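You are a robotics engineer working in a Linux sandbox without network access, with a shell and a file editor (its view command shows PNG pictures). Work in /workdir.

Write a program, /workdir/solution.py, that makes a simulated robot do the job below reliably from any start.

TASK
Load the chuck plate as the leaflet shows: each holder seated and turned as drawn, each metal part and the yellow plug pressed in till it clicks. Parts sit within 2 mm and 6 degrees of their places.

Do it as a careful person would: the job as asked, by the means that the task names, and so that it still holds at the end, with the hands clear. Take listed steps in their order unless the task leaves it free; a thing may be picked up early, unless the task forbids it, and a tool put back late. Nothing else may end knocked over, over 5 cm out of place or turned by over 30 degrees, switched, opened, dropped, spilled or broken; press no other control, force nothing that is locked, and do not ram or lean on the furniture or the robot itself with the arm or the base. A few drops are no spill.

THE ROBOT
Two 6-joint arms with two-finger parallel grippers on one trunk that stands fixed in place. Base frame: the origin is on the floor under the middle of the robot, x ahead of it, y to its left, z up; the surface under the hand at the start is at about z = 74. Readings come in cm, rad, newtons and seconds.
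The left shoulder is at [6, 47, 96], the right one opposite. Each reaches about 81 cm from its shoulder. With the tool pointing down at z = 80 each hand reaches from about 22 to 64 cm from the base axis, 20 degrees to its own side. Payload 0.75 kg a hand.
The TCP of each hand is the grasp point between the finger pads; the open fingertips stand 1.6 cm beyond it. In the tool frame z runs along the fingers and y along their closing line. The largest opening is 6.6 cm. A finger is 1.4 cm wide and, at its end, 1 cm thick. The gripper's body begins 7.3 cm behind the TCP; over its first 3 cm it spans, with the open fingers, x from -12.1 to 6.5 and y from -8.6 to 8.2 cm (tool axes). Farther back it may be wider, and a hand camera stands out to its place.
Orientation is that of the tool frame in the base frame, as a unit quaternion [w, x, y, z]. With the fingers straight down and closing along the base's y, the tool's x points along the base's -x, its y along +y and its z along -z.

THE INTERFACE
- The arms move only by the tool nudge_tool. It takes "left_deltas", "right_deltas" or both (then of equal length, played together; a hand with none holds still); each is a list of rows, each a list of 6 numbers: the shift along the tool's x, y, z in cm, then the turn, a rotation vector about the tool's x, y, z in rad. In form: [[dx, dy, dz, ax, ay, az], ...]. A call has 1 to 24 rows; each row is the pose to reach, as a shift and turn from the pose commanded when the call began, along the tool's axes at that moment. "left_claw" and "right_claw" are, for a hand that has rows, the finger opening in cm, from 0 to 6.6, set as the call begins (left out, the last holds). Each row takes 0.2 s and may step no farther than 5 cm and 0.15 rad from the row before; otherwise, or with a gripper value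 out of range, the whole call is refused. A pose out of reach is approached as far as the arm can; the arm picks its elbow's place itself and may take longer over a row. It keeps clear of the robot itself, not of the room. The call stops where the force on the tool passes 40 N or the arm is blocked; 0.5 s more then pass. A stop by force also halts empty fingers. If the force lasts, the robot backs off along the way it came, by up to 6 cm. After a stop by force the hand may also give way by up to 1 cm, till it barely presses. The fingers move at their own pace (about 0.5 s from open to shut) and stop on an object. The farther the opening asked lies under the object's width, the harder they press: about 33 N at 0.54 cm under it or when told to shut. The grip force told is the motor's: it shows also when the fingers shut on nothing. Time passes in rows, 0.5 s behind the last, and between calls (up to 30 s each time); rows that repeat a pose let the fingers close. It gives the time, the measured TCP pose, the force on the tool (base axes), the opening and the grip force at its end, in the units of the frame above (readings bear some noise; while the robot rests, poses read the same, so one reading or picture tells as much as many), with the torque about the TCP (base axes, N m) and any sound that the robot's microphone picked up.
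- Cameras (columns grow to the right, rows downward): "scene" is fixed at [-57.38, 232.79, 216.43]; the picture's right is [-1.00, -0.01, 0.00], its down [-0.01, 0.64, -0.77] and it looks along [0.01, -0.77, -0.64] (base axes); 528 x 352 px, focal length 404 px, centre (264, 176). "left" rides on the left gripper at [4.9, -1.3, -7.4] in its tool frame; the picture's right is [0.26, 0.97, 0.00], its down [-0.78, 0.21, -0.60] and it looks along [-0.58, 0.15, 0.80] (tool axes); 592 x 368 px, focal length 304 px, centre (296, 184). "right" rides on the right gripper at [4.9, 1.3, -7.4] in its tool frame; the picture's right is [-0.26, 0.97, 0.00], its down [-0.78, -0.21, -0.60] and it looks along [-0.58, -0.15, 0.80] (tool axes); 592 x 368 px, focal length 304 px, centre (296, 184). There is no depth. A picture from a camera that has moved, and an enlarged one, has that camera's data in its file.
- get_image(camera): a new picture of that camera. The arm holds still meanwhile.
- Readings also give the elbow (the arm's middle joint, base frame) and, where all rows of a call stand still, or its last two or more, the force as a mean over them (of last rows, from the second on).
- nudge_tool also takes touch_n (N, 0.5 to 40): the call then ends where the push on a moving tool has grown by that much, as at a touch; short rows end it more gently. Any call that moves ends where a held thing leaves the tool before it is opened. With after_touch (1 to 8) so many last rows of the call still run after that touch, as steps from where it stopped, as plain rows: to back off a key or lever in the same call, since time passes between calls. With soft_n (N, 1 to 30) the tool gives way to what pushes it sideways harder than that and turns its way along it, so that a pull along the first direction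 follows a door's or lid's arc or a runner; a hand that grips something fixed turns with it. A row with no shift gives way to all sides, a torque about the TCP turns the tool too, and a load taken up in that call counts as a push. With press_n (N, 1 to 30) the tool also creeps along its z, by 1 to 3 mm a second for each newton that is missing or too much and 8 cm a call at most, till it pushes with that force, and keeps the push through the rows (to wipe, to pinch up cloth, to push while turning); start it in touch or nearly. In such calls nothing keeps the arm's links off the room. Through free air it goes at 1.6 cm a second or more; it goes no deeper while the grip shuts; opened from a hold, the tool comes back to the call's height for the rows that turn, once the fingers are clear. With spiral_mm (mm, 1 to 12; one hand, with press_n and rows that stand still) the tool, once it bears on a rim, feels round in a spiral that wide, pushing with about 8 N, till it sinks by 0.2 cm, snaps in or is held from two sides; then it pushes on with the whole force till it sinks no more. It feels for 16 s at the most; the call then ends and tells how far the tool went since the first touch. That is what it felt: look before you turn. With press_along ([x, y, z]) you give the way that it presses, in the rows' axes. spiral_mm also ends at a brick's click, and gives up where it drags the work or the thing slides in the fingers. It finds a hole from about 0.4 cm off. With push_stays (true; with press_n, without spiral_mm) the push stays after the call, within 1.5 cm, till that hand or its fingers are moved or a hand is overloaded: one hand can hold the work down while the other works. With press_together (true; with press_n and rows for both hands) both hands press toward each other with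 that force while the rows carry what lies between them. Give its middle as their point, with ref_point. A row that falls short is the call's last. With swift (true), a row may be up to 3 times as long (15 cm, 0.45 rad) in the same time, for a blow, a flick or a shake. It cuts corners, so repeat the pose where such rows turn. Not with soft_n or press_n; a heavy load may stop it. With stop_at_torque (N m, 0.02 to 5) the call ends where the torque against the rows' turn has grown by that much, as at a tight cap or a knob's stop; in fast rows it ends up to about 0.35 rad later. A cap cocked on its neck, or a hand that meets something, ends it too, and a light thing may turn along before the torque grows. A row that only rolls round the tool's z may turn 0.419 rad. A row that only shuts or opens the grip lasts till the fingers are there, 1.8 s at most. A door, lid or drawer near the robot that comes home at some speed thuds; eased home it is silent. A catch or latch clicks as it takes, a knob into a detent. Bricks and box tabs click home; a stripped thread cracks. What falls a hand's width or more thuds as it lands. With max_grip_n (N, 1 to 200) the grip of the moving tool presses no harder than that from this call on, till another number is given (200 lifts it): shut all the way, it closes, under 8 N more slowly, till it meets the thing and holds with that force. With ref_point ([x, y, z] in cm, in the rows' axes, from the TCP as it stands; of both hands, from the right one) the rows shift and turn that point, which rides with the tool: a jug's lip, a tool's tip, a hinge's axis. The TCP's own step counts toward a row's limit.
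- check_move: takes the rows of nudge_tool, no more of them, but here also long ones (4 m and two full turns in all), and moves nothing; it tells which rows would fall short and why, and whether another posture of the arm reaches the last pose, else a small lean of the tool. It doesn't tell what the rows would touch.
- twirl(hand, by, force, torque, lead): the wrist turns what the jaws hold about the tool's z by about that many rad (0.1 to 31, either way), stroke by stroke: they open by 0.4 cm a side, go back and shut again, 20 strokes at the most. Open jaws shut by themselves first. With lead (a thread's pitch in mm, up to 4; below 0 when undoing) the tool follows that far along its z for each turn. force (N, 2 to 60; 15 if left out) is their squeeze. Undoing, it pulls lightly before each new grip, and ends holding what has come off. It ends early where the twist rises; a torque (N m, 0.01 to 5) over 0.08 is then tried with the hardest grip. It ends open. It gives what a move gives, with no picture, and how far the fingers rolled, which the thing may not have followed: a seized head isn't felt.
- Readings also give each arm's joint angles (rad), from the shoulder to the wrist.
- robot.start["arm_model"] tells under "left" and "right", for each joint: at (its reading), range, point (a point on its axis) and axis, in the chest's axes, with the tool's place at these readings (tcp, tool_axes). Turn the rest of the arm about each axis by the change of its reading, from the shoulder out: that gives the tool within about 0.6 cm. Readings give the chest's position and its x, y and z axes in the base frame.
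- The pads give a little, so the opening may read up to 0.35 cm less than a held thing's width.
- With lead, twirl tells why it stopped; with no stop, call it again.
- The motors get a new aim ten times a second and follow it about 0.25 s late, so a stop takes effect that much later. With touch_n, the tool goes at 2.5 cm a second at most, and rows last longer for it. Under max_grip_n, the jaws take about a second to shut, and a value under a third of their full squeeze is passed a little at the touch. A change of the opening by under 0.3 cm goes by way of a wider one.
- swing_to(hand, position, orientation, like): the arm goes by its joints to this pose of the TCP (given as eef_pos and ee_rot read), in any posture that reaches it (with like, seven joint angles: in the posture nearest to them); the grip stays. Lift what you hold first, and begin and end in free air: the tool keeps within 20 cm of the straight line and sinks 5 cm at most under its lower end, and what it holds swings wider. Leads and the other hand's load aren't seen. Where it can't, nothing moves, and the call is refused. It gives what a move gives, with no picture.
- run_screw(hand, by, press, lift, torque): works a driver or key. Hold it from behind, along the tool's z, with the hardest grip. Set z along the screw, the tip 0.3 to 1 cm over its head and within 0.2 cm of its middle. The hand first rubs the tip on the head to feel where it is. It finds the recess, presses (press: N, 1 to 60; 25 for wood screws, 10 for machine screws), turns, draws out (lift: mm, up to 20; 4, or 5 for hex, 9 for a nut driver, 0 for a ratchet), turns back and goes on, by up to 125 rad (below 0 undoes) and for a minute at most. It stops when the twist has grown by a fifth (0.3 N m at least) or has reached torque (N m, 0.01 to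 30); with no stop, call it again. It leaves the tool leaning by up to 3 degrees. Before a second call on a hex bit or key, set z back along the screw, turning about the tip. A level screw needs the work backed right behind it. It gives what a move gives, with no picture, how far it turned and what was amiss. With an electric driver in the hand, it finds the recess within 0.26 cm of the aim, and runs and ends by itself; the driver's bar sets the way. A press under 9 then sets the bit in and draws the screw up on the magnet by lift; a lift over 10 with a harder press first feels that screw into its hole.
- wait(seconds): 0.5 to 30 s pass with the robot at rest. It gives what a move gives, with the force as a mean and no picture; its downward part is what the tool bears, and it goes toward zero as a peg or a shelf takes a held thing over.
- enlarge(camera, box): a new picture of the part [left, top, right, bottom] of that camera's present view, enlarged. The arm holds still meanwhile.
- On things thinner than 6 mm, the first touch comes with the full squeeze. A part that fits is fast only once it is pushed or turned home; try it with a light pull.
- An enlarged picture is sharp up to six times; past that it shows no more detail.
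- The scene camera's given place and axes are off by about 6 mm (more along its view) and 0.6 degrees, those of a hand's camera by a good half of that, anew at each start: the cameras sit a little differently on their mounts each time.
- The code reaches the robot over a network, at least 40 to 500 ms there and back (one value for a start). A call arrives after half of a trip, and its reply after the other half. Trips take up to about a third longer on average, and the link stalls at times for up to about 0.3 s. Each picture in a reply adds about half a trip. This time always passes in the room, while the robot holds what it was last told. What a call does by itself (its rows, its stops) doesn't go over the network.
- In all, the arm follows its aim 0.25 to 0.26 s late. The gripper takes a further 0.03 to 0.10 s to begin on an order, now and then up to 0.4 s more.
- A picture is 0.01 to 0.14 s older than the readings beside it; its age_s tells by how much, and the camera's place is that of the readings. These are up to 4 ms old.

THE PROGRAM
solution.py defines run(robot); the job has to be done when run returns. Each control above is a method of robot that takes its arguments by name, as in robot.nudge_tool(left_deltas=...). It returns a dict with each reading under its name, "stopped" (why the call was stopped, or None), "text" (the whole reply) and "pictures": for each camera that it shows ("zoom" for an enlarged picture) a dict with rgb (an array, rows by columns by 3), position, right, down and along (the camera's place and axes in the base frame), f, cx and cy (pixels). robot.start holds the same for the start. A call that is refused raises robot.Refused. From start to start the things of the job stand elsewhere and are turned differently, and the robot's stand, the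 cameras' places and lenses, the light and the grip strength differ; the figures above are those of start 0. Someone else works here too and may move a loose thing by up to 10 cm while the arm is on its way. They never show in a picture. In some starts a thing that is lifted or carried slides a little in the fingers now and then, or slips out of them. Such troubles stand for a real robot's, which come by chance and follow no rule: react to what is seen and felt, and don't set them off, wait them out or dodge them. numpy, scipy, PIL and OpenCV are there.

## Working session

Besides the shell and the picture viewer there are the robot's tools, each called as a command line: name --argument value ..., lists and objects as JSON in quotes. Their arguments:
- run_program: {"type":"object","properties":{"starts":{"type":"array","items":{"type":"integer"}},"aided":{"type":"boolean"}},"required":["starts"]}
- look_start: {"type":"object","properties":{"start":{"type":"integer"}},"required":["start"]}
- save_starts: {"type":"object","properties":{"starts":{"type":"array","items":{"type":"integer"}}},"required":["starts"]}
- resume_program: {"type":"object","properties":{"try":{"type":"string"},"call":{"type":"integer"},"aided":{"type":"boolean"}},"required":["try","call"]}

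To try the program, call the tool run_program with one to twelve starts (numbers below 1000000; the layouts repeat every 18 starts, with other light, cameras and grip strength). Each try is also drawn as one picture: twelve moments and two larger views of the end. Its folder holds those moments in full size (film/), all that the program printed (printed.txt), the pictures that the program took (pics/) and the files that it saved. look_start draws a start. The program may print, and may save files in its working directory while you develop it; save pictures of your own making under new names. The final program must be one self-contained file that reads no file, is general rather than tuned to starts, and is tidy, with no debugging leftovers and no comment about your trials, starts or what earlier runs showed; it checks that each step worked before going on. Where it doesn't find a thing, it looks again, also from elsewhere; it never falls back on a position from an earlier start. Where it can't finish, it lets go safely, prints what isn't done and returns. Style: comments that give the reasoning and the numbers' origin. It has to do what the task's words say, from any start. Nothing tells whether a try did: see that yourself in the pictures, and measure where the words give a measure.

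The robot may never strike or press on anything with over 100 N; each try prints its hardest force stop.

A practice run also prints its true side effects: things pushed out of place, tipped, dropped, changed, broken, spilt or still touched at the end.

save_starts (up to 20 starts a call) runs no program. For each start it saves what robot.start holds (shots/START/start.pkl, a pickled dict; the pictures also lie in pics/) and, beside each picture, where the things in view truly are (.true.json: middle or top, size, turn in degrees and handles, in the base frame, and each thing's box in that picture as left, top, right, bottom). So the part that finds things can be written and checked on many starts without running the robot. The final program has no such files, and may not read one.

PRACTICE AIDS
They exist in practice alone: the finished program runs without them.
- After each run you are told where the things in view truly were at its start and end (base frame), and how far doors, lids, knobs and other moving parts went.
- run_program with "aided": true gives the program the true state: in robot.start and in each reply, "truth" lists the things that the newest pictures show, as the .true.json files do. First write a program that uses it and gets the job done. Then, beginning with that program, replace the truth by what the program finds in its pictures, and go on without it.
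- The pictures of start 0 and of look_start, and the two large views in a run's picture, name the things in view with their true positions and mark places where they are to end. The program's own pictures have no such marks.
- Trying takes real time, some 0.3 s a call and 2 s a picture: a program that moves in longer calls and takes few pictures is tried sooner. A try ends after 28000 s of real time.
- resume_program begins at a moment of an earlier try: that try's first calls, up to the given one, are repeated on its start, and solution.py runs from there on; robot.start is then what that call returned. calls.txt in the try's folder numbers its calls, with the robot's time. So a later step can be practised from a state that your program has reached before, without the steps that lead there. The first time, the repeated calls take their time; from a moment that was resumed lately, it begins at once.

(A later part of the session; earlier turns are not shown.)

```bash
cd /workdir; cat src/b_shapes.py
```

```text
# ----------------------------------------------------------------------------------------------
# Shapes.  The kit's sizes were measured in enlarged pictures, with the plate (37 x 11.6 cm) as
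# the scale.  Where the things stand is found anew in every run.
# ----------------------------------------------------------------------------------------------

def box(x, y, z):
    """Corners of a box.  Each side is a pair (from, to), or a half width."""
    spans = [(-s, s) if np.isscalar(s) else s for s in (x, y, z)]
    return np.array(list(itertools.product(*spans)), float)


def ring(radius, z, count=24):
    angle = np.arange(count) * 2 * np.pi / count
    return np.c_[radius * np.cos(angle), radius * np.sin(angle), np.full(count, float(z))]


def octagon(x, y, cut, heights):
    """Corners of an upright block with half widths x and y whose corners are cut off."""
    return np.vstack([box(x, y - cut, heights), box(x - cut, y, heights)])


def half_turned(points):
    return [points, points * [-1, -1, 1]]


def quarter_turned(points):
    return [points @ about(EZ, k * np.pi / 2) for k in range(4)]


def creases(corners):
    """The edges of a convex solid: their ends, and the normals of the faces that meet there."""
    hull = ConvexHull(corners)
    for k, neighbours in enumerate(hull.neighbors):
        for m in neighbours[neighbours > k]:
            one, other = hull.equations[[k, m], :3]
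            if one @ other < 0.9999:
                yield *corners[np.intersect1d(hull.simplices[k], hull.simplices[m])], one, other


def skin(corner_sets, spacing):
    """Points on convex solids, for tests of clearance: their corners, and so many more that no
    spot of their faces is farther than `spacing` from one.
    """
    spots = []
    for corners in corner_sets:
        for triangle in corners[ConvexHull(corners).simplices]:
            n = int(norm(triangle - np.roll(triangle, 1, 0)).max() / spacing * 2) + 1
            shares = [(i, j, n - i - j) for i in range(n + 1) for j in range(n + 1 - i)]
            spots.append(np.array(shares) @ triangle / n)
    spots, points = np.vstack(spots), [*np.unique(np.vstack(corner_sets), axis=0)]
    away = cdist(spots, points).min(1)
    while away.max() > spacing:
        points.append(spots[away.argmax()])
        away = np.minimum(away, norm(spots - points[-1]))
    return np.array(points)


class Solids:
    """Convex solids, each held as the planes that bound it."""

    def __init__(self, corner_sets):
        self.corners = [np.asarray(c, float) for c in corner_sets]
        self.planes = [np.unique(ConvexHull(c).equations.round(5), axis=0).astype(np.float32)
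                       for c in self.corners]
        self.low = np.array([c.min(0) for c in self.corners])
        self.high = np.array([c.max(0) for c in self.corners])

    def entry(self, eye, points, swell=-0.03):
        """At what share of the way from the eye to each point a solid is met; 1 if none is.

        The solids are shrunk a little unless told otherwise, so that none hides its own edges.
        """
        rays = (points - eye).astype(np.float32)
        middles, radii = (self.low + self.high) / 2 - eye, norm(self.high - self.low) / 2 + swell
        near = (middles ** 2).sum(1) - np.maximum(unit(rays) @ middles.T, 0) ** 2 < radii ** 2
        share = np.ones(len(points), np.float32)
        for k in np.nonzero(near.any(0))[0]:
            some, planes = np.nonzero(near[:, k])[0], self.planes[k]
            slope = planes[:, :3] @ rays[some].T + 1e-9
            cut = (swell - planes[:, :3] @ eye - planes[:, 3])[:, None] / slope
            enter = np.where(slope < 0, cut, 0).max(0, initial=0)
            leave = np.where(slope > 0, cut, 1).min(0, initial=1)
            share[some] = np.minimum(share[some], np.where(enter < leave, enter, 1))
        return share

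    def gaps(self, points, within):
        """Each point's distance from the solids (a lower bound; below 0 inside), up to `within`."""
        flat = np.ascontiguousarray(points.reshape(-1, 3).T, np.float32)
        gaps = np.full(flat.shape[1], within, np.float32)

        def inside(among, low, high):
            return np.nonzero(((among > low[:, None] - within)
                               & (among < high[:, None] + within)).all(0))[0]

        near = inside(flat, self.low.min(0), self.high.max(0))
        flat = flat[:, near]
        for planes, low, high in zip(self.planes, self.low, self.high) if len(near) else ():
            some = inside(flat, low, high)
            gaps[near[some]] = np.minimum(gaps[near[some]],
                                          (planes[:, :3] @ flat[:, some] + planes[:, 3:]).max(0))
        return gaps.reshape(points.shape[:-1])


class Shape:
    """The edges that a thing shows in a picture, and the solids that hide what lies behind it.

    Each edge point keeps its direction and the normals of the two faces that meet there.  An
    edge between two facets of a round body shows only as the body's outline.
    """

    def __init__(self, spacing):
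        self.spacing = spacing
        self.rows, self.pieces, self.sketches = [], [], {}

    def edge(self, a, b, one, other, piece=-1):
        length = norm(b - a)
        count = max(1, round(min(length / self.spacing, 12 + length / 0.8)))
        for share in (np.arange(count) + 0.5) / count:
            self.rows.append(np.r_[a + share * (b - a), (b - a) / length, one, other,
                                   length / count, piece])

    def mark(self, loop, normal):
        """An outline drawn on a face, such as a screw's head or the rim of a hole."""
        for a, b in zip(loop, np.roll(loop, 1, axis=0)):
            self.edge(a, b, normal, normal)

    def disc(self, middle, normal, radius, count):
        across = unit(np.cross(normal, [0.3, 0.5, 0.7]))
        axes = np.c_[across, np.cross(normal, across), normal]
        # The polygon's sides are sampled in their middles, which are to lie on the circle.
        self.mark(ring(radius / np.cos(np.pi / count), 0, count) @ axes.T + middle, normal)

    def solid(self, corners):
        for a, b, one, other in creases(corners):
            self.edge(a, b, one, other, len(self.pieces))
        self.pieces.append(corners)

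    def lathe(self, *profile):
        """A convex round piece about the z axis, from pairs of radius and height."""
        self.solid(np.vstack([ring(radius, z) for radius, z in profile]))

    def finish(self):
        self.solids, rows = Solids(self.pieces), np.array(self.rows)
        for k, planes in enumerate(self.solids.planes):
            # No edge shows inside another piece, nor where two pieces join in one flat face.
            heights = rows[:, :3] @ planes[:, :3].T + planes[:, 3]
            flush = np.maximum(rows[:, 6:9] @ planes[:, :3].T, rows[:, 9:12] @ planes[:, :3].T)
            seam = ((heights > -0.01) & (flush > 0.999)).any(1) & (heights.max(1) < 0.01)
            rows = rows[~(seam | (heights.max(1) < -0.01)) | np.isin(rows[:, 13], (k, -1))]
        self.points, self.tangents, self.one, self.other = np.split(rows[:, :12], 4, axis=1)
        self.lengths = rows[:, 12]
        self.outline_only = ((self.one * self.other).sum(1) > 0.9) & (rows[:, 13] >= 0)
        self.corners = np.vstack(self.pieces)[ConvexHull(np.vstack(self.pieces)).vertices]
        return self

    def showing(self, eye):
        """The numbers of the edge points that the thing itself does not hide from the eye."""
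        rays = eye - self.points
        one, other = (rays * self.one).sum(1) > 0, (rays * self.other).sum(1) > 0
        some = np.nonzero(np.where(self.outline_only, one != other, one | other))[0]
        return some[self.solids.entry(eye, self.points[some]) >= 1]

    def sketch(self, eyes, count):
        """For each eye, a count of evenly spread edge points that show, and the length each
        stands for.  Searches ask often, so they are kept, in steps of about ten degrees.
        """
        keys = [(count, *way) for way in np.round(unit(eyes) * 6).tolist()]
        for key in set(keys) - self.sketches.keys():
            way = unit(np.array(key[1:]) + 0.01)
            some = self.showing(way * norm(eyes[0]))
            lengths = np.cumsum(self.lengths[some] * norm(np.cross(self.tangents[some], way)))
            picked = np.searchsorted(lengths, (np.arange(count) + 0.5) / count * lengths[-1])
            self.sketches[key] = some[picked], lengths[-1] / count
        return map(np.array, zip(*map(self.sketches.get, keys)))


# All poses are kept in the board's frame: its origin lies on the board under the plate's middle,
# x points away from the orange strip, y from chuck 4 to chuck 1, and z up.
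BOARD_X, BOARD_Y, TABLE_Z = (-8.7, 21.3), (-32.0, 28.0), -1.0
CHUCKS = {number: np.array([0.8, 22.5 - 9.0 * number, 5.2]) for number in (1, 2, 3, 4)}
RACK_HOLES = [np.array([15.8, y, 4.8]) for y in (4.5, 13.5, 22.5)]
STAND_HOLE = np.array([0.3, -27.0, 2.2])
BORES = np.array([*CHUCKS.values(), *RACK_HOLES, STAND_HOLE])


def board_shape():
    """Rounded edges are drawn along the middle of the rounding, up to 0.5 mm inside the faces."""
    shape = Shape(0.35)
    shape.solid(box(BOARD_X, BOARD_Y, (TABLE_Z, 0)))
    shape.solid(octagon(5.78, 18.48, 0.55, (0, 1.56)))                          # plate
    shape.mark(box((-5.42, -3.21), 17.5, (1.6, 1.6))[[0, 2, 6, 4]], EZ)         # orange strip
    prism = np.vstack([box((1.87, 2.79), 0.244, (0, 0.28)), box((1.87, 2.79), 0.1, (0, 0.556))])
    for top in CHUCKS.values():
        shape.solid(octagon(3.47, 3.47, 0.46, (-3.64, -0.01)) + top)
        shape.disc(top, EZ, 1.09, 20)
        shape.disc(top - 0.02 * EZ, EZ, 0.99, 20)
        for corners, screw in zip(quarter_turned(prism), quarter_turned(np.array([2.9, 1.35, 0]))):
            shape.solid(corners + top)
            shape.disc(screw + top, EZ, 0.23, 8)
    shape.solid(box((12.83, 18.77), (0.53, 26.47), (0, 4.75)))                  # rack
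    shape.solid(box((-2.17, 2.77), (-29.47, -24.53), (0, 2.15)))                # the plug's stand
    for hole in RACK_HOLES + [STAND_HOLE]:
        shape.disc(hole - 0.04 * EZ, EZ, 1.05, 16)
    return shape.finish()


def leaflet_shape():
    """An A3 board that leans back; the origin lies under the middle of its lower edge."""
    shape = Shape(1.0)
    shape.solid(np.vstack([box((0, 0.4), 21, (0, 0)), box((13.4, 13.8), 21, (26.5, 26.5))]))
    return shape.finish()


# The loose things have their origin in the middle of their outer box and z up as they are fitted.
# Their x is the way across the holder's slot, y the way along it.

def holder_shape():
    shape = Shape(0.22)
    shape.solid(box(2.48, 2.48, (0.12, 2.6)))
    for jaw, cheek in zip(half_turned(box((1.33, 2.48), 2.48, (2.6, 4.98))),
                          half_turned(box(2.0, (2.48, 2.8), (1.24, 3.76)))):
        shape.solid(jaw)
        shape.solid(cheek)
    for side in (-1, 1):
        shape.edge(*box((2.48 * side,) * 2, 2.48, (2.6, 2.6))[[0, 2]], side * EX, side * EX)
        for other in (-1, 1):
            for radius in (0.375, 0.19):                                        # brass rings
                shape.disc(np.array([2.53 * side, 1.3 * other, 3.95]), side * EX, radius, 10)
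            shape.disc(np.array([1.2 * other, 2.83 * side, 1.93]), side * EY, 0.28, 8)
    for feet in (box((1.72, 2.48), (1.72, 2.48), (-0.56, 0.12)),
                 box((1.86, 2.48), (0.31, 0.95), (-0.42, 0.12)),
                 box((1.86, 2.48), (-0.95, -0.31), (-0.42, 0.12))):
        for foot in quarter_turned(feet):
            shape.solid(foot)
    shape.lathe((0.79, 0.12), (0.79, -1.86))                                    # spigot
    shape.lathe((0.51, -1.86), (0.51, -2.65))
    shape.lathe((0.85, -2.65), (0.85, -3.2), (0.41, -4.08))
    shape.lathe((0.41, -4.08), (0.6, -4.65), (0.46, -5.0))
    return shape.finish()


PART_X, PART_Y = 1.275, 2.45                                  # half sizes, the same for all three
SLIT_PITCH = 0.885                                            # of the rows in the block's upper half


def slit_block_shape():
    shape = Shape(0.22)
    shape.solid(box(PART_X, PART_Y, 5.1))
    return shape.finish()


def comb_shape():
    shape = Shape(0.22)
    shape.solid(box(PART_X, PART_Y, (-3.3, 1.3)))
    for y in np.linspace(-1, 1, 4) * (PART_Y - 0.35):
        shape.solid(box(PART_X, (y - 0.35, y + 0.35), (1.3, 3.3)))
    return shape.finish()


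def punch_shape():
    shape = Shape(0.22)
    shape.solid(box(PART_X, PART_Y, (-3.8, 0.98)))
    shape.solid(box(PART_X, 0.8, (0.98, 1.85)))
    shape.solid(np.vstack([box(PART_X, 0.8, (1.85, 1.85)), box(PART_X, 1.6, (3.8, 3.8))]))
    return shape.finish()


def plug_shape():
    shape = Shape(0.22)
    shape.lathe((1.11, 0), (1.11, 1.9), (1.01, 2.0))
    shape.lathe((1.51, -0.32), (1.51, 0))
    shape.lathe((0.89, -2.0), (0.89, -0.32))
    return shape.finish()


def yellow(colour):
    red, green, blue = colour
    return 0.95 * green < red < 1.6 * green and blue < 0.68 * green


def grey(colour):
    return np.ptp(colour) < 10 + 0.3 * max(colour)


def black(colour):
    return grey(colour) and max(colour) < 70


PAD = 0.9                   # the middle of the finger pads lies this far beyond the TCP


def faces(axis, width, *spans):
    """A pair of opposite faces, and the box in which the middle between the pads may lie."""
    corners = box(*spans)
    return axis, width, corners.min(0), corners.max(0)


def part_faces(low, high):
    """The pads keep 0.6 cm from the edges."""
    spans = PART_X - 0.6, PART_Y - 0.6, (low + 0.6, high - 0.6)
    return [faces(EX, 2 * PART_X, 0, *spans[1:]), faces(EY, 2 * PART_Y, spans[0], 0, spans[2])]


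class Kind:
    """A kind of loose thing, and the regular grasps on it: poses of the tool in the thing's frame.

    The pads meet on the thing's axis at `height`: near the centre of its mass, yet so high that
    the fingertips stay clear of whatever it is fitted into.  They close across the upright ones of
    its `faces`, and the fingers may lean about their closing line.
    """

    def __init__(self, name, count, shape, coloured, weight, centre, height, faces):
        self.name, self.count, self.shape, self.coloured = name, count, shape, coloured
        self.weight, self.centre, self.faces = weight, centre * EZ, faces      # the weight in N
        self.skin, self.foot = skin(shape.pieces, 0.8), -shape.corners[:, 2].min()
        sides = [(np.arctan2(axis[1], axis[0]) + half * np.pi, width)
                 for axis, width, low, high in faces for half in (0.5, 1.5)
                 if axis[2] == 0 and low[2] <= height <= high[2]]
        (spins, widths), leans = np.transpose(sides), np.arange(-160, 161, 10) * DEG
        axes = about(EZ, spins)[:, None] @ about(EY, np.pi + leans)
        self.grasps = drawn_back(pose(height * EZ, axes.reshape(-1, 3, 3)), PAD)
        self.widths = np.repeat(widths, len(leans))


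HOLDER = Kind('holder', 3, holder_shape(), grey, 3.3, 2.0, 2.2, [
    faces(EX, 4.96, 0, 1.8, (0.7, 4.3)), faces(EY, 5.6, 1.4, 0, (1.8, 3.2)),
    *[faces(EZ, 5.45, (x, x), 2.0, (2.25, 2.25)) for x in (-1.95, 1.95)],       # jaw and feet
    *[faces(axis, 1.58, 0, 0, (-2.9, -1.2)) for axis in ring(1, 0, 8)[:4]]])    # spigot
SLIT_BLOCK = Kind('slit block', 1, slit_block_shape(), grey, 3.4, 0, 0.8, part_faces(-5.1, 5.1))
COMB = Kind('brass comb', 1, comb_shape(), yellow, 6.1, -0.35, 0.6, part_faces(-3.3, 2.6))
PUNCH = Kind('dovetail punch', 1, punch_shape(), black, 5.8, -0.4, 0.1, part_faces(-3.8, 0.98))
PLUG = Kind('plug', 1, plug_shape(), yellow, 0.2, 0, 1.5, [
    faces(axis, 2.22, 0, 0, (1.0, 1.6)) for axis in ring(1, 0, 12)[:6]])
KINDS = PLUG, COMB, PUNCH, HOLDER, SLIT_BLOCK       # those easiest to tell come first
SEATS = {HOLDER: 0.6, PLUG: 0.32}                   # their origins' heights over a bore's rim
SLOT_FLOOR, SLOT_RIM = 2.6, 4.98


def in_holder(kind, holder_pose):
    return holder_pose @ pose((SLOT_FLOOR + kind.foot) * EZ)


class Body:
    """A shape at a pose."""

    def __init__(self, shape, at, kind=None):
        self.shape, self.pose, self.kind = shape, at, kind
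```

```bash
cd /workdir; cat src/c_arm.py
```

```text
# ----------------------------------------------------------------------------------------------
# The arms.  Link lengths and joint ranges are those of robot.start["arm_model"]; the third of
# its seven joints is fixed and left out.  The wrist is kept bent one way, so that each pose has
# one posture and no move passes the straight wrist, where the forearm would spin.
# ----------------------------------------------------------------------------------------------

UPPER_ARM, FOREARM, HAND = np.array([5.96, 0, 30.0]), 30.0, 19.97
JOINT_AXES = np.array([EZ, EY, EY, EZ, EY, EZ])
# The ranges less a margin for the commands' lead, with elbow and wrist never quite stretched.
JOINTS_LOW = np.array([-2.0, -1.6, 0.42, -2.4, 0.17, -2.95])
JOINTS_HIGH = np.array([2.0, 1.18, 2.7, 2.4, 2.08, 2.95])
OPEN = 6.6
BOARD_HEIGHT = 75.0         # the task's table height of 74, and the board's thickness


def links(q):
    """The frames of the six joints and of the tool, in the shoulder's frame."""
    frames, T = [], pose()
    for k, reach in enumerate((0 * EZ, 0 * EZ, UPPER_ARM, 0 * EZ, FOREARM * EZ, 0 * EZ)):
        T = T @ pose(reach, about(JOINT_AXES[k], q[..., k]))
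        frames.append(T)
    return frames + [T @ pose(HAND * EZ)]


def joints_for(T):
    """The joint angles that put the tool at T in the shoulder's frame; NaN beyond its reach."""
    wrist = T[..., :3, 3] - HAND * T[..., :3, 2]
    upper, kink = norm(UPPER_ARM), np.arctan2(UPPER_ARM[0], UPPER_ARM[2])
    bend = (norm(wrist) ** 2 - upper ** 2 - FOREARM ** 2) / (2 * upper * FOREARM)
    elbow = np.arccos(np.clip(bend, -1, 1))
    swing = np.arctan2(wrist[..., 1], wrist[..., 0])
    lean = (np.arctan2(norm(wrist[..., :2]), wrist[..., 2])
            - np.arctan2(FOREARM * np.sin(elbow), upper + FOREARM * np.cos(elbow)))
    M = about(EY, -lean - elbow) @ about(EZ, -swing) @ T[..., :3, :3]
    q = np.stack([swing, lean - kink, elbow + kink, np.arctan2(M[..., 1, 2], M[..., 0, 2]),
                  np.arccos(np.clip(M[..., 2, 2], -1, 1)),
                  np.arctan2(M[..., 2, 1], -M[..., 2, 0])], -1)
    return np.where(np.abs(bend)[..., None] <= 1, q, np.nan)


def jacobians(q):
    """How the elbow, the wrist and the pads move, in m for each rad of each joint."""
    frames = links(q)
    axes = np.stack([T[..., :3, :3] @ axis for T, axis in zip(frames, JOINT_AXES)], -2)
    origins = np.stack([T[..., :3, 3] for T in frames[:6]], -2)
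    return [np.cross(axes, T[..., None, :3, 3] - origins) * (np.arange(6) < joints)[:, None] / 100
            for T, joints in ((frames[2], 2), (frames[4], 3), (drawn_back(frames[6], -PAD), 6))]


def levers(q):
    """The lever, in units of 50 cm, with which the hand's weight bears on each joint."""
    _, wrist, pads = jacobians(q)
    return -(0.43 * wrist + 0.57 * pads)[..., 2] / 0.5


def moments(q, force):
    """The moments on the joints, in N m, of the arm's own weight and of a force at the pads.

    The arm weighs like 8 N at the elbow, 8 N at the wrist and 3.5 N at the pads.
    """
    elbow, wrist, pads = jacobians(q)
    return -(7.9 * elbow + 7.9 * wrist + 3.5 * pads)[..., 2], (pads @ force[..., None])[..., 0]


# Measured from how far the readings trail the commands.  The motors make up for only a part of
# the arm's own weight, and the shoulder's gear has so much friction under load that it cannot
# lift against more than STALL, though it holds and lowers much more.
STIFFNESS = np.array([260, 260, 230, 50, 42, 50])               # N m / rad
UNBALANCED = np.array([0, 0.72, 0.53, 0.55, 0.3, 0])            # share of the own weight
FRICTION = np.array([0.15, 0.3, 0.3, 0.14, 0.18, 0.16]) * DEG
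FRICTION_SHARE = np.array([0, 0.36, 0.1, 0.05, 0.05, 0])        # of the moment on the joint
STALL = 11.5                                                    # N m


def burden(q, weight):
    """The moment on the shoulder, as a share of what it can lift."""
    return sum(moments(q, -weight * EZ))[..., 1] / STALL


def trail(q, force, ways):
    """How far each joint trails its command; `ways` tells, from -1 to 1, which way it moves."""
    own, outer = moments(q, force)
    band = FRICTION + FRICTION_SHARE * np.abs(own + outer) / STIFFNESS
    return ways * band - (UNBALANCED * own + outer) / STIFFNESS


# The gripper in the tool's frame, as the task gives it and as the other hand's camera shows it.
# A finger's y counts from its pad.
FINGER = [np.vstack([box((-0.4, 0.7), (0, 0.3), (1.65, 1.65)), box((-0.8, 0.9), (0, 1), (0.6, 0.6)),
                     box((-2.1, 1.7), (0.4, 2.5), (-3, -3))]),
          np.vstack([box((-2.1, 1.7), (0.4, 2.5), (-3, -3)), box(2.8, (0.6, 2.6), (-4.4, -4.4)),
                     box(2.2, (0.6, 2.6), (-7.3, -7.3))])]
PALM = [box(3.0, 8.6, (-10.0, -7.3)), box((-12.1, -4), 2.8, (-14.0, -9.0)),
        box((3, 6.5), 2.6, (-9.6, -6.9)), box((-4.5, 3), 3.5, (-22.0, -10.0))]
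FINGER_SOLIDS, PALM_SOLIDS = Solids(FINGER), Solids(PALM)
FOREARM_SOLIDS = Solids([box(3.5, 4.0, (-3.0, FOREARM + 3))])
FINGER_SKIN, FOREARM_SKIN = skin(FINGER, 0.7), skin(FOREARM_SOLIDS.corners, 4.0)
# The palm's front comes close over the tops of tall parts, so its points lie closer together.
PALM_SKIN = np.vstack([[point for point in skin(PALM, 0.85) if point[2] > -9.7],
                       [point for point in skin(PALM, 1.8) if point[2] <= -9.7]])


def finger_frames(opening):
    """The second finger is the first one's mirror image."""
    return [np.diag([1.0, side, 1, 1]) @ pose(EY * opening / 2) for side in (1, -1)]


def read_pose(reply, side):
    w, x, y, z = reply[side + '_ee_rot']
    return pose(reply[side + '_eef_pos'], Rotation.from_quat([x, y, z, w]).as_matrix())


def camera_pose(picture):
    axes = np.c_[picture['right'], picture['down'], picture['along']]
    return pose(picture['position'], Rotation.from_matrix(axes).as_matrix())


class Arm:
    """One arm, and what has been learnt about where its readings are wrong.

    The tool truly lies millimetres and degrees from where it is read.  Each picture of the board
    tells where the camera truly is, and a Kalman filter puts that down to five causes, six
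    numbers each: the shoulder's place against the board, an offset of each joint, its sag under
    the hand's weight, its play (which is forgotten as the joint moves on), and the camera's seat.
    """

    SHOULDER, OFFSET, SAG, PLAY, SEAT = (slice(6 * k, 6 * k + 6) for k in range(5))
    PLAY_SIZE = 0.15 * DEG

    def __init__(self, robot, side):
        start = robot.start
        self.robot, self.side = robot, side
        self.shoulder = pose(np.add(start['chest position'], start['arm_model'][side]['point'][1]))
        self.seat = inverse(read_pose(start, side)) @ camera_pose(start['pictures'][side])
        self.guess = pose(-BOARD_HEIGHT * EZ)       # of the base frame's pose in the board's
        self.load, self.held = None, None           # the thing held, and its pose before the camera
        self.taught = False
        self.strength = 0.96                        # the burden that it is trusted to lift
        self.errors = np.zeros(30)
        # The task gives the errors' sizes: 2 to 6 degrees at the tool, 3.5 mm and 0.35 degrees at
        # the camera's seat.  Shoulder and elbow move the tool by millimetres, so they err less.
        self.spread = np.diag(np.r_[2, 2, 0.3, np.array([0.15, 0.15, 3, 1, 1, 1, 2, 2, 3]) * DEG,
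                                    np.array([0, 1, 1, 3, 3, 0]) * DEG + 1e-4, [self.PLAY_SIZE] * 6,
                                    [0.3] * 3, [0.3 * DEG] * 3] ** 2)
        self.q = None
        self.note(start)
        self.rebase()

    def note(self, reply):
        self.opening = reply[self.side + '_gripper_width']
        self.force = self.guess[:3, :3] @ reply[self.side + '_contact_force']
        q = joints_for(inverse(self.shoulder) @ read_pose(reply, self.side))
        if self.q is not None:
            self.forget_play(np.exp(-np.abs(q - self.q) / 0.3))
        self.q = q

    def rebase(self):
        """At the start and after a stop, the command is known only to lie near the reading."""
        self.wanted, self.push, self.command_doubt = self.q, np.zeros(3), 25.0
        self.command = links(self.q + 0.5 * trail(self.q, -self.weight * EZ, 0))[6]

    @property
    def weight(self):
        return self.load.kind.weight if self.load else 0.0

    def forget_play(self, kept):
        keep = np.ones(30)
        keep[self.PLAY] = kept
        self.errors = keep * self.errors
        self.spread = np.outer(keep, keep) * self.spread + np.diag(1 - keep ** 2) * self.PLAY_SIZE ** 2

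    def mount(self, errors=None):
        """The shoulder's frame in the board's."""
        errors = self.errors if errors is None else errors
        return stepped(self.guess @ self.shoulder, errors[..., self.SHOULDER])

    @property
    def base(self):
        return self.mount() @ inverse(self.shoulder)

    def joint_errors(self, q, errors):
        return errors[..., self.OFFSET] + errors[..., self.PLAY] + errors[..., self.SAG] * levers(q)

    @property
    def posture(self):
        """The true joint angles.  All planning is done in these."""
        return self.q + self.joint_errors(self.q, self.errors)

    @property
    def aim(self):
        """The posture that the arm was last told to take."""
        return self.wanted + self.joint_errors(self.wanted, self.errors)

    @property
    def tool(self):
        return self.tool_at(self.posture)

    @property
    def eye(self):
        """The camera's pose in the tool's frame."""
        return stepped(self.seat, self.errors[self.SEAT])

    @property
    def in_hand(self):
        return self.eye @ self.held

    def tool_at(self, posture):
        return self.mount() @ links(posture)[6]

    def posture_for(self, T):
        return joints_for(inverse(self.mount()) @ T)

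    def leeway(self, postures):
        """How far, in rad, each posture is from the nearest limit; below 0 beyond it or out of reach."""
        read = postures - self.errors[self.OFFSET]
        return np.nan_to_num(np.minimum(read - JOINTS_LOW, JOINTS_HIGH - read).min(-1), nan=-1)

    def camera_model(self):
        """The camera's pose, and how it changes with each of the errors."""
        errors = self.errors + np.vstack([np.zeros(30), 1e-4 * np.eye(30)])
        cameras = (self.mount(errors) @ links(self.q + self.joint_errors(self.q, errors))[6]
                   @ stepped(self.seat, errors[:, self.SEAT]))
        return cameras[0], step_between(cameras[0], cameras[1:]).T / 1e-4

    def camera(self):
        """Where the camera is expected, and the covariance of that."""
        camera, slope = self.camera_model()
        return camera, slope @ self.spread @ slope.T

    def learn(self, camera, covariance):
        before, self.taught = self.errors, True
        for _ in range(3):                  # degrees of error are too much for one linear step
            expected, slope = self.camera_model()
            gain = self.spread @ slope.T @ inverse(slope @ self.spread @ slope.T + covariance)
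            self.errors = before + gain @ (step_between(expected, camera)
                                           + slope @ (self.errors - before))
        self.spread = self.spread - gain @ slope @ self.spread
        self.spread = (self.spread + self.spread.T) / 2

    def fingers(self):
        return [(FINGER_SOLIDS, self.tool @ frame) for frame in finger_frames(self.opening)]

    def parts(self, posture=None):
        """The solids of the hand and the forearm, each with its pose."""
        frames = [self.mount() @ T for T in links(self.posture if posture is None else posture)]
        return [(PALM_SOLIDS, frames[6]), (FOREARM_SOLIDS, frames[2])] + [
            (FINGER_SOLIDS, frames[6] @ frame) for frame in finger_frames(self.opening)]

    def skin(self, postures, opening):
        """Points on the fingers, and on the rest of the arm, for each of the postures."""
        frames = [self.mount() @ T for T in links(postures)]
        fingers = np.vstack([carry(frame, FINGER_SKIN) for frame in finger_frames(opening)])
        return carry(frames[6], fingers), np.concatenate(
            [carry(frames[6], PALM_SKIN), carry(frames[2], FOREARM_SKIN)], -2)

    def nudge(self, postures, rest=0, claw=None, push=None):
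        """Passes through the postures, one a row, and stands for `rest` rows at the end.

        Each command leads its joint by the sag and the friction to be expected, and by what it
        takes to exert `push` (in N; given, even as zero, whenever the hand may touch something).
        Rows count from the last command, so that is kept track of; and after a free move, what
        the joints trail by beyond expectation corrects it.
        """
        wanted = postures - self.joint_errors(postures, self.errors)
        ways = [np.zeros(6)]
        for step in np.diff(np.vstack([self.q, wanted]), axis=0):
            ways.append(np.clip(ways[-1] + step / (0.08 * DEG), -1, 1))
        # The push changes gradually over the rows.
        before, self.push = self.push, np.zeros(3) if push is None else push
        pushes = np.linspace(before, self.push, len(wanted) + 1)[1:]
        force = -self.weight * EZ - pushes @ self.mount()[:3, :3]
        trails = trail(wanted, force, np.array(ways[1:]))
        rows = step_between(pose(), inverse(self.command) @ links(wanted + trails)[6])
        # A change of the lead can make the first step longer than a row may be.
        first = int(max(norm(rows[0, :3]) / 4.5, norm(rows[0, 3:]) / 0.14)) + 1
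        rows = np.vstack([np.outer(np.arange(1, first) / first, rows[0]), rows, *rows[[-1] * rest]])
        order = {self.side + '_deltas': rows[:24].round(5).tolist()}
        if claw is not None:
            order[self.side + '_claw'] = float(claw)
        reply = self.robot.nudge_tool(**order)
        self.note(reply)
        self.wanted, self.command = wanted[-1], self.command @ stepped(pose(), rows[:24][-1])
        MOVED(self, wanted, ways[-1], force, push, reply)
        surprise = step_between(self.command, links(self.q + trails[-1])[6])
        if reply['stopped']:
            self.rebase()
        elif push is None and norm(surprise[:3]) < 1.5 + self.command_doubt / 10:
            gain = self.command_doubt / (self.command_doubt + 1)
            self.command, self.command_doubt = stepped(self.command, gain * surprise), gain + 0.15
        elif push is None:                  # one large surprise may be a touch, but not a series
            self.command_doubt += 15
        return reply
```

```bash
cd /workdir; cat src/d_vision.py src/e_search.py
```

```text
# ----------------------------------------------------------------------------------------------
# Seeing.  The metal things mirror the table and the board, so their colours tell little, but
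# their edges are sharp.  A search tries many poses against maps of edges; a fit then draws the
# best ones onto the edges to a fraction of a pixel.
# ----------------------------------------------------------------------------------------------

DIRECTIONS = 12             # edges are sorted by direction, in steps of 15 degrees
RANDOM = np.random.default_rng(0)


class Picture:
    def __init__(self, data):
        self.rgb, self.focal = data['rgb'], data['f']
        self.centre = np.array([data['cx'], data['cy']]) - 0.5      # pixel 0 spans 0 to 1
        self.size = np.array(self.rgb.shape[1::-1])

    def tone(self):
        """The root of the colours, in which an edge in the shade is as strong as a lit one."""
        return cv2.GaussianBlur(np.sqrt(self.rgb.astype(np.float32) / 255), (0, 0), 0.7)

    def project(self, seen):
        return self.focal * seen[..., :2] / np.maximum(seen[..., 2:], 0.5) + self.centre

    def holds(self, pixels, margin=4):
        return ((pixels > margin) & (pixels < self.size - 1 - margin)).all(-1)


def across_edges(seen, tangents):
    """The normals in the picture of edges given in the camera's frame, scaled by foreshortening."""
    along = tangents[..., :2] - seen[..., :2] * tangents[..., 2:] / np.maximum(seen[..., 2:], 0.5)
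    return along[..., ::-1] * [-1, 1]


def direction_of(normals):
    return np.round(np.arctan2(normals[..., 1], normals[..., 0]) / np.pi * DIRECTIONS
                    ).astype(int) % DIRECTIONS


def first_met(eye, points, screens, swell=-0.03):
    """As Solids.entry, for a list of solids with their poses."""
    share = np.ones(len(points))
    for solids, T in screens:
        back = inverse(T)
        share = np.minimum(share, solids.entry(carry(back, eye), carry(back, points), swell))
    return share


def screens_of(bodies):
    return [(body.shape.solids, body.pose) for body in bodies]


class Shot:
    """The pictures that a hand's camera took from one pose: the whole view, then enlargements."""

    def __init__(self, arm, picture, other_arm):
        self.pictures = [Picture(picture)]
        self.pose, self.covariance = arm.camera()
        # The own fingers ride with the camera, so they are kept in its frame.
        self.fingers = [(solids, inverse(self.pose) @ T) for solids, T in arm.fingers()]
        self.others = other_arm.parts()
        self.maps = {}

    def sees(self, points, screens):
        """Which points nothing hides.  The robot's parts are taken 1.5 mm larger for safety."""
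        robot = [(solids, self.pose @ T) for solids, T in self.fingers] + self.others
        eye = self.pose[:3, 3]
        return np.minimum(first_met(eye, points, robot, 0.15), first_met(eye, points, screens)) >= 1

    def covers(self, points, screens, margin=4):
        """Which points lie in the whole view, with nothing in front of them."""
        seen, whole = carry(inverse(self.pose), points), self.pictures[0]
        covered = (seen[:, 2] > 2) & whole.holds(whole.project(seen), margin)
        covered[covered] = self.sees(points[covered], screens)
        return covered

    def edges(self, body, screens):
        """The numbers of the body's edge points that are in sight in the whole view."""
        some = body.shape.showing(carry(inverse(body.pose), self.pose[:3, 3]))
        return some[self.covers(carry(body.pose, body.shape.points[some]), screens)]

    def edge_map(self, tolerance):
        """For each direction and pixel, how much an edge there speaks for a pose.

        A clear edge within the tolerance counts about 0.7.  The mean of the surroundings is taken
        off, so that print and clutter count no more than a blank, or what the fingers hide.
        """
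        if tolerance not in self.maps:
            picture = self.pictures[0]
            tone = picture.tone()
            gx, gy = (cv2.Sobel(tone, -1, *order) / 8 for order in ((1, 0), (0, 1)))
            xx, yy, xy = (gx * gx).sum(2), (gy * gy).sum(2), (gx * gy).sum(2)
            strength, angle = np.sqrt(xx + yy), np.arctan2(2 * xy, xx - yy) / 2
            # The grain sets the median, and an edge is to stand well above it.
            strength = strength ** 2 / (strength ** 2 + (0.006 + 2 * np.median(strength)) ** 2)
            hidden = np.zeros(tone.shape[:2], np.uint8)
            for solids, T in self.fingers:
                for corners in solids.corners:
                    outline = picture.project(carry(T, corners)).astype(np.int32)
                    cv2.fillConvexPoly(hidden, cv2.convexHull(outline), 1)
            free = 1 - cv2.dilate(hidden, np.ones((15, 15), np.uint8))
            free[[0, -1]] = free[:, [0, -1]] = 0
            reach = cv2.getStructuringElement(cv2.MORPH_ELLIPSE, (2 * tolerance - 1,) * 2)
            layers = []
            for k in range(DIRECTIONS):
                match = free * strength * cv2.pow(np.cos(angle - k * np.pi / DIRECTIONS), 20)
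                match = cv2.GaussianBlur(cv2.dilate(match, reach), (0, 0), 0.5 * tolerance)
                layers.append(free * (match - cv2.blur(match, (12 * tolerance + 9,) * 2)))
            self.maps[tolerance] = np.array(layers, np.float16)
        return self.maps[tolerance]

    def evidence(self, edge_map, points, tangents, shifts):
        """The map's value at each edge point, for each shift of the points: (..., shifts)."""
        picture, back = self.pictures[0], inverse(self.pose)
        seen = carry(back, points).astype(np.float32)
        layer = direction_of(across_edges(seen, tangents @ back[:3, :3].T))
        shifts = (shifts @ back[:3, :3].T).astype(np.float32)
        scale = picture.focal / np.maximum(seen[..., 2:] + shifts[:, 2], 0.5)
        column, row = (np.clip((seen[..., k, None] + shifts[:, k]) * scale
                               + np.float32(picture.centre[k] + 0.5), 0, picture.size[k] - 1
                               ).astype(np.int32) for k in (0, 1))
        width, height = picture.size
        row += (layer * height).astype(np.int32)[..., None]
        return edge_map.take(row * int(width) + column).astype(np.float32)


def nearest_edges(tone, pixels, normals, reach):
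    """How far along each normal the picture's edge lies, and how clear it is (0 to 1)."""
    steps = np.arange(-reach - 1, reach + 1.01, 0.5)
    profile = 0
    for aside in (-1.2, 0, 1.2):                     # three parallel lines even out the grain
        at = pixels + aside * normals[:, ::-1] * [-1, 1]
        at = (at[:, None] + steps[:, None] * normals[:, None]).astype(np.float32)
        profile = profile + cv2.remap(tone, at, None, cv2.INTER_LINEAR,
                                      borderMode=cv2.BORDER_REPLICATE) / 3
    slope = norm(profile[:, 2:] - profile[:, :-2])
    left, middle, right, steps = slope[:, :-2], slope[:, 1:-1], slope[:, 2:], steps[2:-2]
    merit = ((middle >= right) & (middle > left)) * np.minimum(middle, 0.06) * np.exp(
        -(steps / reach) ** 2)
    best = np.arange(len(pixels)), merit.argmax(1)
    peak = 0.25 * (left - right)[best] / np.minimum((left - 2 * middle + right)[best], -1e-6)
    clear = np.clip((middle[best] - 0.006) / 0.03, 0, 1) * (merit[best] > 0)
    return steps[best[1]] + np.clip(peak, -0.25, 0.25), clear


def fit(shots, bodies, free, screens, reaches=(5, 4, 3, 2, 2, 1.5)):
    """Draws the bodies' edges onto those of the shots, by least squares.

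    `free` gives the prior covariance of each shot or body that may move.  Each of these gets
    `covariance` (afterwards) and `measured` (by the pictures alone).  Each body gets `seen`, the
    length of its edges in sight over all shots, and `found`, how much of that lies on an edge.
    """
    slots = {item: slice(6 * k, 6 * k + 6) for k, item in enumerate(free)}
    priors = {item: item.pose for item in free}
    tones = {picture: picture.tone() for shot in shots for picture in shot.pictures}
    for count, reach in enumerate(reaches):
        if count in (0, len(reaches) // 2):
            sight = {(shot, body): shot.edges(body, screens + screens_of(
                [other for other in bodies if other is not body]))
                for shot in shots for body in bodies}
        normal, pull = np.zeros((6 * len(free),) * 2), np.zeros(6 * len(free))
        for body in bodies:
            body.seen = body.found = 1e-6
        for (shot, body), some in sight.items():
            relative = inverse(shot.pose) @ body.pose
            for picture in shot.pictures[::-1]:      # each point counts in its largest picture
                seen = carry(relative, body.shape.points[some])
                inside = picture.holds(picture.project(seen))
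                used, seen, some = some[inside], seen[inside], some[~inside]
                if not len(used):
                    continue
                normals = across_edges(seen, body.shape.tangents[used] @ relative[:3, :3].T)
                lengths, normals = body.shape.lengths[used] * norm(normals), unit(normals)
                pixels_per_cm = picture.focal / seen[:, 2]
                # Roundings and small errors of the shapes take up more pixels in a close view.
                blur = np.sqrt(1 + (np.median(pixels_per_cm) / 30) ** 2)
                offsets, clear = nearest_edges(tones[picture], picture.project(seen), normals,
                                               reach * blur)
                body.seen += lengths.sum()
                body.found += (lengths * np.minimum(2 * clear, 1))[np.abs(offsets) < blur].sum()
                # About eight pixels of an edge make one measurement that is good to half a pixel.
                weights = (clear * np.minimum(lengths * pixels_per_cm / 8, 1) / (0.5 * blur) ** 2
                           / (1 + (offsets / (0.3 * reach * blur)) ** 2))
                slopes = pixels_per_cm[:, None] * np.c_[
                    normals, -(normals * seen[:, :2]).sum(1) / seen[:, 2]] @ shot.pose[:3, :3].T
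                points, rows = carry(shot.pose, seen), np.zeros((len(used), len(pull)))
                for item, sign in ((body, 1), (shot, -1)):
                    if item in free:
                        rows[:, slots[item]] = sign * np.c_[
                            slopes, np.cross(points - item.pose[:3, 3], slopes)]
                normal += rows.T @ (rows * weights[:, None])
                pull += rows.T @ (weights * offsets)
        for item, slot in slots.items():
            item.measured = inverse(normal[slot, slot] + 1e-4 * np.eye(6))
            normal[slot, slot] += inverse(free[item])
            pull[slot] += inverse(free[item]) @ step_between(item.pose, priors[item])
        covariance = inverse(normal)
        for item, slot in slots.items():
            item.pose = stepped(item.pose, (covariance @ pull)[slot])
            item.covariance = covariance[slot, slot]


def home_in(merit, start, covariance, count=1500):
    """The best pose near `start`, by sampling ever more narrowly round the best samples so far."""
    steps, information = RANDOM.multivariate_normal(np.zeros(6), covariance, count), inverse(covariance)
    for shrink, tolerance in ((0.3, 5), (0.2, 5), (0.12, 3), (0.08, 3), (0.04, 2), (0.02, 2)):
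        merits = merit(stepped(start, steps), tolerance)
        merits -= 0.01 * np.abs(merits).max() * ((steps @ information) * steps).sum(1) / 2
        best = steps[np.argsort(-merits)[:count // 60]]
        steps = best[RANDOM.integers(len(best), size=count)] + RANDOM.multivariate_normal(
            np.zeros(6), shrink ** 2 * covariance + 0.2 * np.cov(best.T), count)
        steps[:len(best)] = best
    return stepped(start, best[0])


# ----------------------------------------------------------------------------------------------
# Searching for things in shots whose cameras are tied to the board.
# ----------------------------------------------------------------------------------------------

TABLE = Solids([box(200, 200, (TABLE_Z - 30, TABLE_Z))])
HALF_TURN = pose(axes=about(EZ, np.pi))     # every loose thing looks and fits the same after this


def grid(*spans):
    return np.array(list(itertools.product(*spans)), float)


def yaws(span=360, step=15):
    return about(EZ, np.arange(0, span, step) * DEG)


# The ways to rest on a flat face: upright, upside down, and on either side.
RESTING = np.vstack([yaws(180), yaws(180) @ about(EX, np.pi),
                     yaws() @ about(EY, np.pi / 2), yaws() @ about(EX, np.pi / 2)])
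# All other ways, as when a thing leans on another.
LEANING = np.vstack([yaws(360, 20) @ about(EY, tilt * DEG) @ spin for tilt in (20, 40, 60, 80, 105)
                     for spin in yaws(180, 22.5)])


def difference(A, B):
    """The distance and the angle between two poses of a loose thing."""
    steps = step_between(A, np.array([B, B @ HALF_TURN]))
    return norm(steps[0, :3]), norm(steps[:, 3:]).min()


def gaps(points, obstacles, within=3.0):
    """The least distance of each set of points from the obstacles, which are solids with poses."""
    least = np.full(points.shape[:-2], within)
    for solids, T in obstacles:
        least = np.minimum(least, solids.gaps(carry(inverse(T), points), within).min(-1))
    return least


class Search:
    """Looks among those edges in the shots that the known bodies do not account for."""

    def __init__(self, shots, known):
        self.shots, self.known, self.screens, self.maps = shots, known, screens_of(known), {}

    def know(self, body):
        self.known = self.known + [body]
        self.screens = screens_of(self.known)
        self.maps = {key: self.without([body], *key, layers) for key, layers in self.maps.items()}

    def edge_map(self, shot, tolerance):
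        if (shot, tolerance) not in self.maps:
            self.maps[shot, tolerance] = self.without(self.known, shot, tolerance,
                                                      shot.edge_map(tolerance))
        return self.maps[shot, tolerance]

    def without(self, bodies, shot, tolerance, layers):
        """An edge map in which the bodies' own edges count for nothing."""
        whole, layers = shot.pictures[0], layers.copy()
        taken = np.zeros(layers.shape, np.uint8)
        for body in bodies:
            T, some = inverse(shot.pose) @ body.pose, shot.edges(body, self.screens)
            seen, tangents = carry(T, body.shape.points[some]), body.shape.tangents[some] @ T[:3, :3].T
            layer = direction_of(across_edges(seen, tangents))
            for share, beside in itertools.product((-1 / 3, 0, 1 / 3), (-1, 0, 1)):
                pixels = whole.project(seen + share * body.shape.lengths[some, None] * tangents)
                column, row = np.clip(pixels.round().astype(int), 0, whole.size - 1).T
                taken[(layer + beside) % DIRECTIONS, row, column] = 1
        reach = cv2.getStructuringElement(cv2.MORPH_ELLIPSE, (2 * tolerance + 3,) * 2)
        taken = np.array([cv2.dilate(layer, reach) for layer in taken], bool)
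        layers[taken] = np.minimum(layers[taken], 0)
        return layers

    def ground(self, places):
        """The points on the table, or on what is known to stand on it, below the places."""
        places = places * [1, 1, 0] + TABLE_Z * EZ
        above = places.mean(0) + 2000 * EZ
        return places + np.outer(1 - first_met(above, places, self.screens, 0), 2000 * EZ)

    def sweep(self, shape, turns, places, count, tile=8.0):
        """Tries the shape in each turn on each place; yields the best poses, spot by spot."""
        rises = -(shape.corners @ turns[:, 2].T).min(0)
        merits = np.zeros((len(turns), len(places)), np.float32)
        tiles = np.floor(places[:, :2] / tile) @ [1000, 1]
        for shot in self.shots:
            covered = shot.covers(places + 8 * EZ, self.screens, -20) | shot.covers(places + 2 * EZ, self.screens)
            for number in np.unique(tiles[covered]):
                some = covered & (tiles == number)
                middle = places[some].mean(0)
                eyes = (shot.pose[:3, 3] - middle - 3 * EZ) @ turns
                picked, lengths = shape.sketch(eyes, 40)
                points = carry(pose(middle + np.outer(rises, EZ), turns), shape.points[picked])
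                merits[:, some] += lengths[:, None] * shot.evidence(
                    self.edge_map(shot, 5), points, shape.tangents[picked] @ turns.swapaxes(1, 2),
                    places[some] - middle).sum(1)
        for _ in range(count):
            near = np.nonzero(norm((places - places[merits.max(0).argmax()])[:, :2]) < 2.5)[0]
            rivals = []
            for k in np.argsort(-merits[:, near].max(1))[:40]:
                guess = pose(places[near[merits[k, near].argmax()]] + rises[k] * EZ, turns[k])
                if len(rivals) < 4 and all(difference(guess, T)[1] > 35 * DEG for T in rivals):
                    rivals.append(guess)
            merits[:, near] = -np.inf
            yield rivals

    def merit(self, shape, near):
        """A function that rates poses close to `near`."""
        views = []
        for shot in self.shots:
            [some], [length] = shape.sketch(carry(inverse(near), shot.pose[None, :3, 3]), 60)
            some = some[shot.covers(carry(near, shape.points[some]), self.screens)]
            if len(some) > 6:
                views.append((shot, shape.points[some], shape.tangents[some], length))
        # The mean over all edges in sight, but a few cm of them cannot make it high.
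        total = 20 + sum(length * len(points) for _, points, _, length in views)
        return lambda poses, tolerance: sum((length / total * shot.evidence(
            self.edge_map(shot, tolerance), carry(poses, points),
            tangents @ poses[:, :3, :3].swapaxes(1, 2), np.zeros((1, 3))).sum((1, 2))
            for shot, points, tangents, length in views), np.zeros(len(poses)))

    def refine(self, shape, guess, spread):
        """A body at the best pose near the guess, with its merit."""
        body = Body(shape, home_in(self.merit(shape, guess), guess, spread, 360))
        fit(self.shots, [body], {body: spread / 3}, self.screens, (3, 2, 2, 1.5))
        body.merit = self.merit(shape, body.pose)(body.pose[None], 2)[0]
        return body

    def colour(self, shape, at):
        """The median colour of a shape's faces over all shots."""
        colours, inner = [np.zeros((1, 3))], carry(at, 0.75 * shape.points[::4])
        for shot in self.shots:
            whole, seen = shot.pictures[0], inner[shot.covers(inner, self.screens)]
            column, row = whole.project(carry(inverse(shot.pose), seen)).round().astype(int).T
            colours.append(whole.rgb[row, column])
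        return np.median(np.vstack(colours), axis=0)

    def gap(self, kind, at):
        """How far a thing floats over its footing.  The board's solids lack their bores."""
        points = carry(at, kind.skin)
        points = points[norm((points[:, None] - BORES)[..., :2]).min(1) > 1.2]
        return gaps(points, self.screens + [(TABLE, pose())])

    def best_of(self, kind, guesses):
        """The thing that the guesses lead to, if its edges, colour and footing all agree."""
        shape, flat, loose = kind.shape, doubt([0.5, 0.5, 0.1], [1, 1, 8]), doubt(0.4, 7)
        bodies = [self.refine(shape, guess, flat if np.abs(guess[2, :3]).max() > 0.999 else loose)
                  for guess in guesses
                  if self.gap(kind, guess) > -2 and kind.coloured(self.colour(shape, guess))]
        if not bodies or max(body.merit for body in bodies) < 0.12:
            return None
        # A holder looks much the same a quarter turn on, and a part upside down.
        twin = about(EZ, np.pi / 2) if kind is HOLDER else about(EX, np.pi)
        for axes, spread in ((np.eye(3), loose), (twin, loose / 9), (np.eye(3), loose)):
            best = max(bodies, key=lambda body: body.merit)
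            bodies.append(self.refine(shape, best.pose @ pose(axes=axes), spread))
        best = max(bodies, key=lambda body: body.merit)
        best.kind = kind
        DEBUG(self, best)
        # True matches have a merit of 0.24 or more and about 0.75 of their edges found.
        if (best.merit > 0.2 and best.found > max(0.62 * best.seen, 30)
                and abs(self.gap(kind, best.pose)) < 0.6
                and kind.coloured(self.colour(shape, best.pose))):
            return best

    def busy_spots(self, places, count):
        """The places above which most edges are left unexplained."""
        points, total, views = places + 4 * EZ, 0, 1
        for shot in self.shots:
            whole = shot.pictures[0]
            busy = cv2.blur((self.edge_map(shot, 2) > 0.35).mean(0), (25, 25)).clip(0)
            pixels = whole.project(carry(inverse(shot.pose), points)).round().astype(int)
            column, row = np.clip(pixels, 0, whole.size - 1).T
            covered = shot.covers(points, self.screens)
            total, views = total + covered * np.sqrt(busy[row, column]), views + covered
        merits = total / views * (gaps(points[:, None], self.screens) > 2)
        for _ in range(count):
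            spot = places[merits.argmax()]
            merits[norm((places - spot)[:, :2]) < 5] = -1
            yield spot

    def sockets(self, kind):
        """Yields the likeliest pose in a bore or a holder, where a sweep would pass it over."""
        if kind in SEATS:
            groups = [pose(bore + SEATS[kind] * EZ, yaws(180)) for bore in BORES]
        else:
            groups = [in_holder(kind, body.pose[None]) for body in self.known if body.kind is HOLDER]
        rated = [(merit, T) for poses in groups
                 for merit, T in zip(self.merit(kind.shape, poses[0])(poses, 3), poses)]
        yield [T for merit, T in sorted(rated, key=lambda pair: -pair[0])[:1] if merit > 0.15]

    def things(self, wanted, places):
        """Finds as many as it can of the wanted things, a list of kinds: first at rest, then leaning."""
        wanted, found = list(wanted), []

        def gather(guess):
            for kind in sorted(set(wanted), key=KINDS.index):
                for guesses in guess(kind):
                    body = self.best_of(kind, guesses)
                    if body:
                        self.know(body)
                        found.append(body)
                        wanted.remove(kind)
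                    if kind not in wanted:
                        break

        gather(lambda kind: self.sweep(kind.shape, RESTING, self.ground(places), 10))
        for _ in range(len(wanted)):
            gather(self.sockets)
        steps, turns = np.arange(-3, 3.1), np.vstack([RESTING, LEANING])
        for x, y, _ in self.busy_spots(places, 6) if wanted else ():
            near = grid(x + steps, y + steps, [TABLE_Z, 0, 1.5, 3, 4.9])
            gather(lambda kind: self.sweep(kind.shape, turns, near, 1))
        return found

    def leaflet(self, shape):
        """The leaflet's stand behind the board, or None."""
        places = grid(np.arange(22, 50.0), np.arange(-30, 31.0), [TABLE_Z])
        guesses = self.sweep(shape, about(EZ, np.arange(-40, 41, 2) * DEG), places, 3)
        best = max((self.refine(shape, rivals[0], doubt([0.7, 0.7, 0.05], [0.3, 0.3, 1.5]))
                    for rivals in guesses), key=lambda body: body.merit)
        DEBUG(self, best)
        return best if best.found > max(0.5 * best.seen, 50) else None


def slit_faces(at):
    """Points on the slit block's two broad faces: (face, half, across, along)."""
    points = grid([1, -1], [1, -1], np.arange(-1.8, 1.9, 0.12), np.arange(0.3, 4.8, 0.1))
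    points = np.c_[points[:, 0] * (PART_X + 0.05), points[:, 2], points[:, 1] * points[:, 3]]
    return carry(at, points).reshape(2, 2, 31, -1, 3)


def slit_marks(shot, at, screens):
    """How strongly the upper and the lower half of the block show stripes at the slits' pitch."""
    face = slit_faces(at)[int(carry(inverse(at), shot.pose[:3, 3])[0] < 0)]
    if not shot.covers(face.reshape(-1, 3), screens).all():
        return np.zeros(2)
    seen = carry(inverse(shot.pose), face.reshape(62, -1, 3))
    picture = [picture for picture in shot.pictures if picture.holds(picture.project(seen)).all()][-1]
    values = cv2.remap(picture.tone(), picture.project(seen).astype(np.float32), None, cv2.INTER_LINEAR)
    # Differences along the block take out its shading, and the window its ends.
    slopes = np.diff(values.reshape(2, 31, -1, 3).mean((1, 3)))
    wave = np.exp(2j * np.pi * 0.1 / SLIT_PITCH * np.arange(slopes.shape[1]))
    return np.abs(slopes @ (wave * np.hanning(len(wave)))) ** 2


def DEBUG(*a): pass
def NOTE(*a): pass
def MOVED(*a): pass
def SAW(*a): pass
def CHECKPOINT(*a): pass
def PLANNED(*a): pass
```

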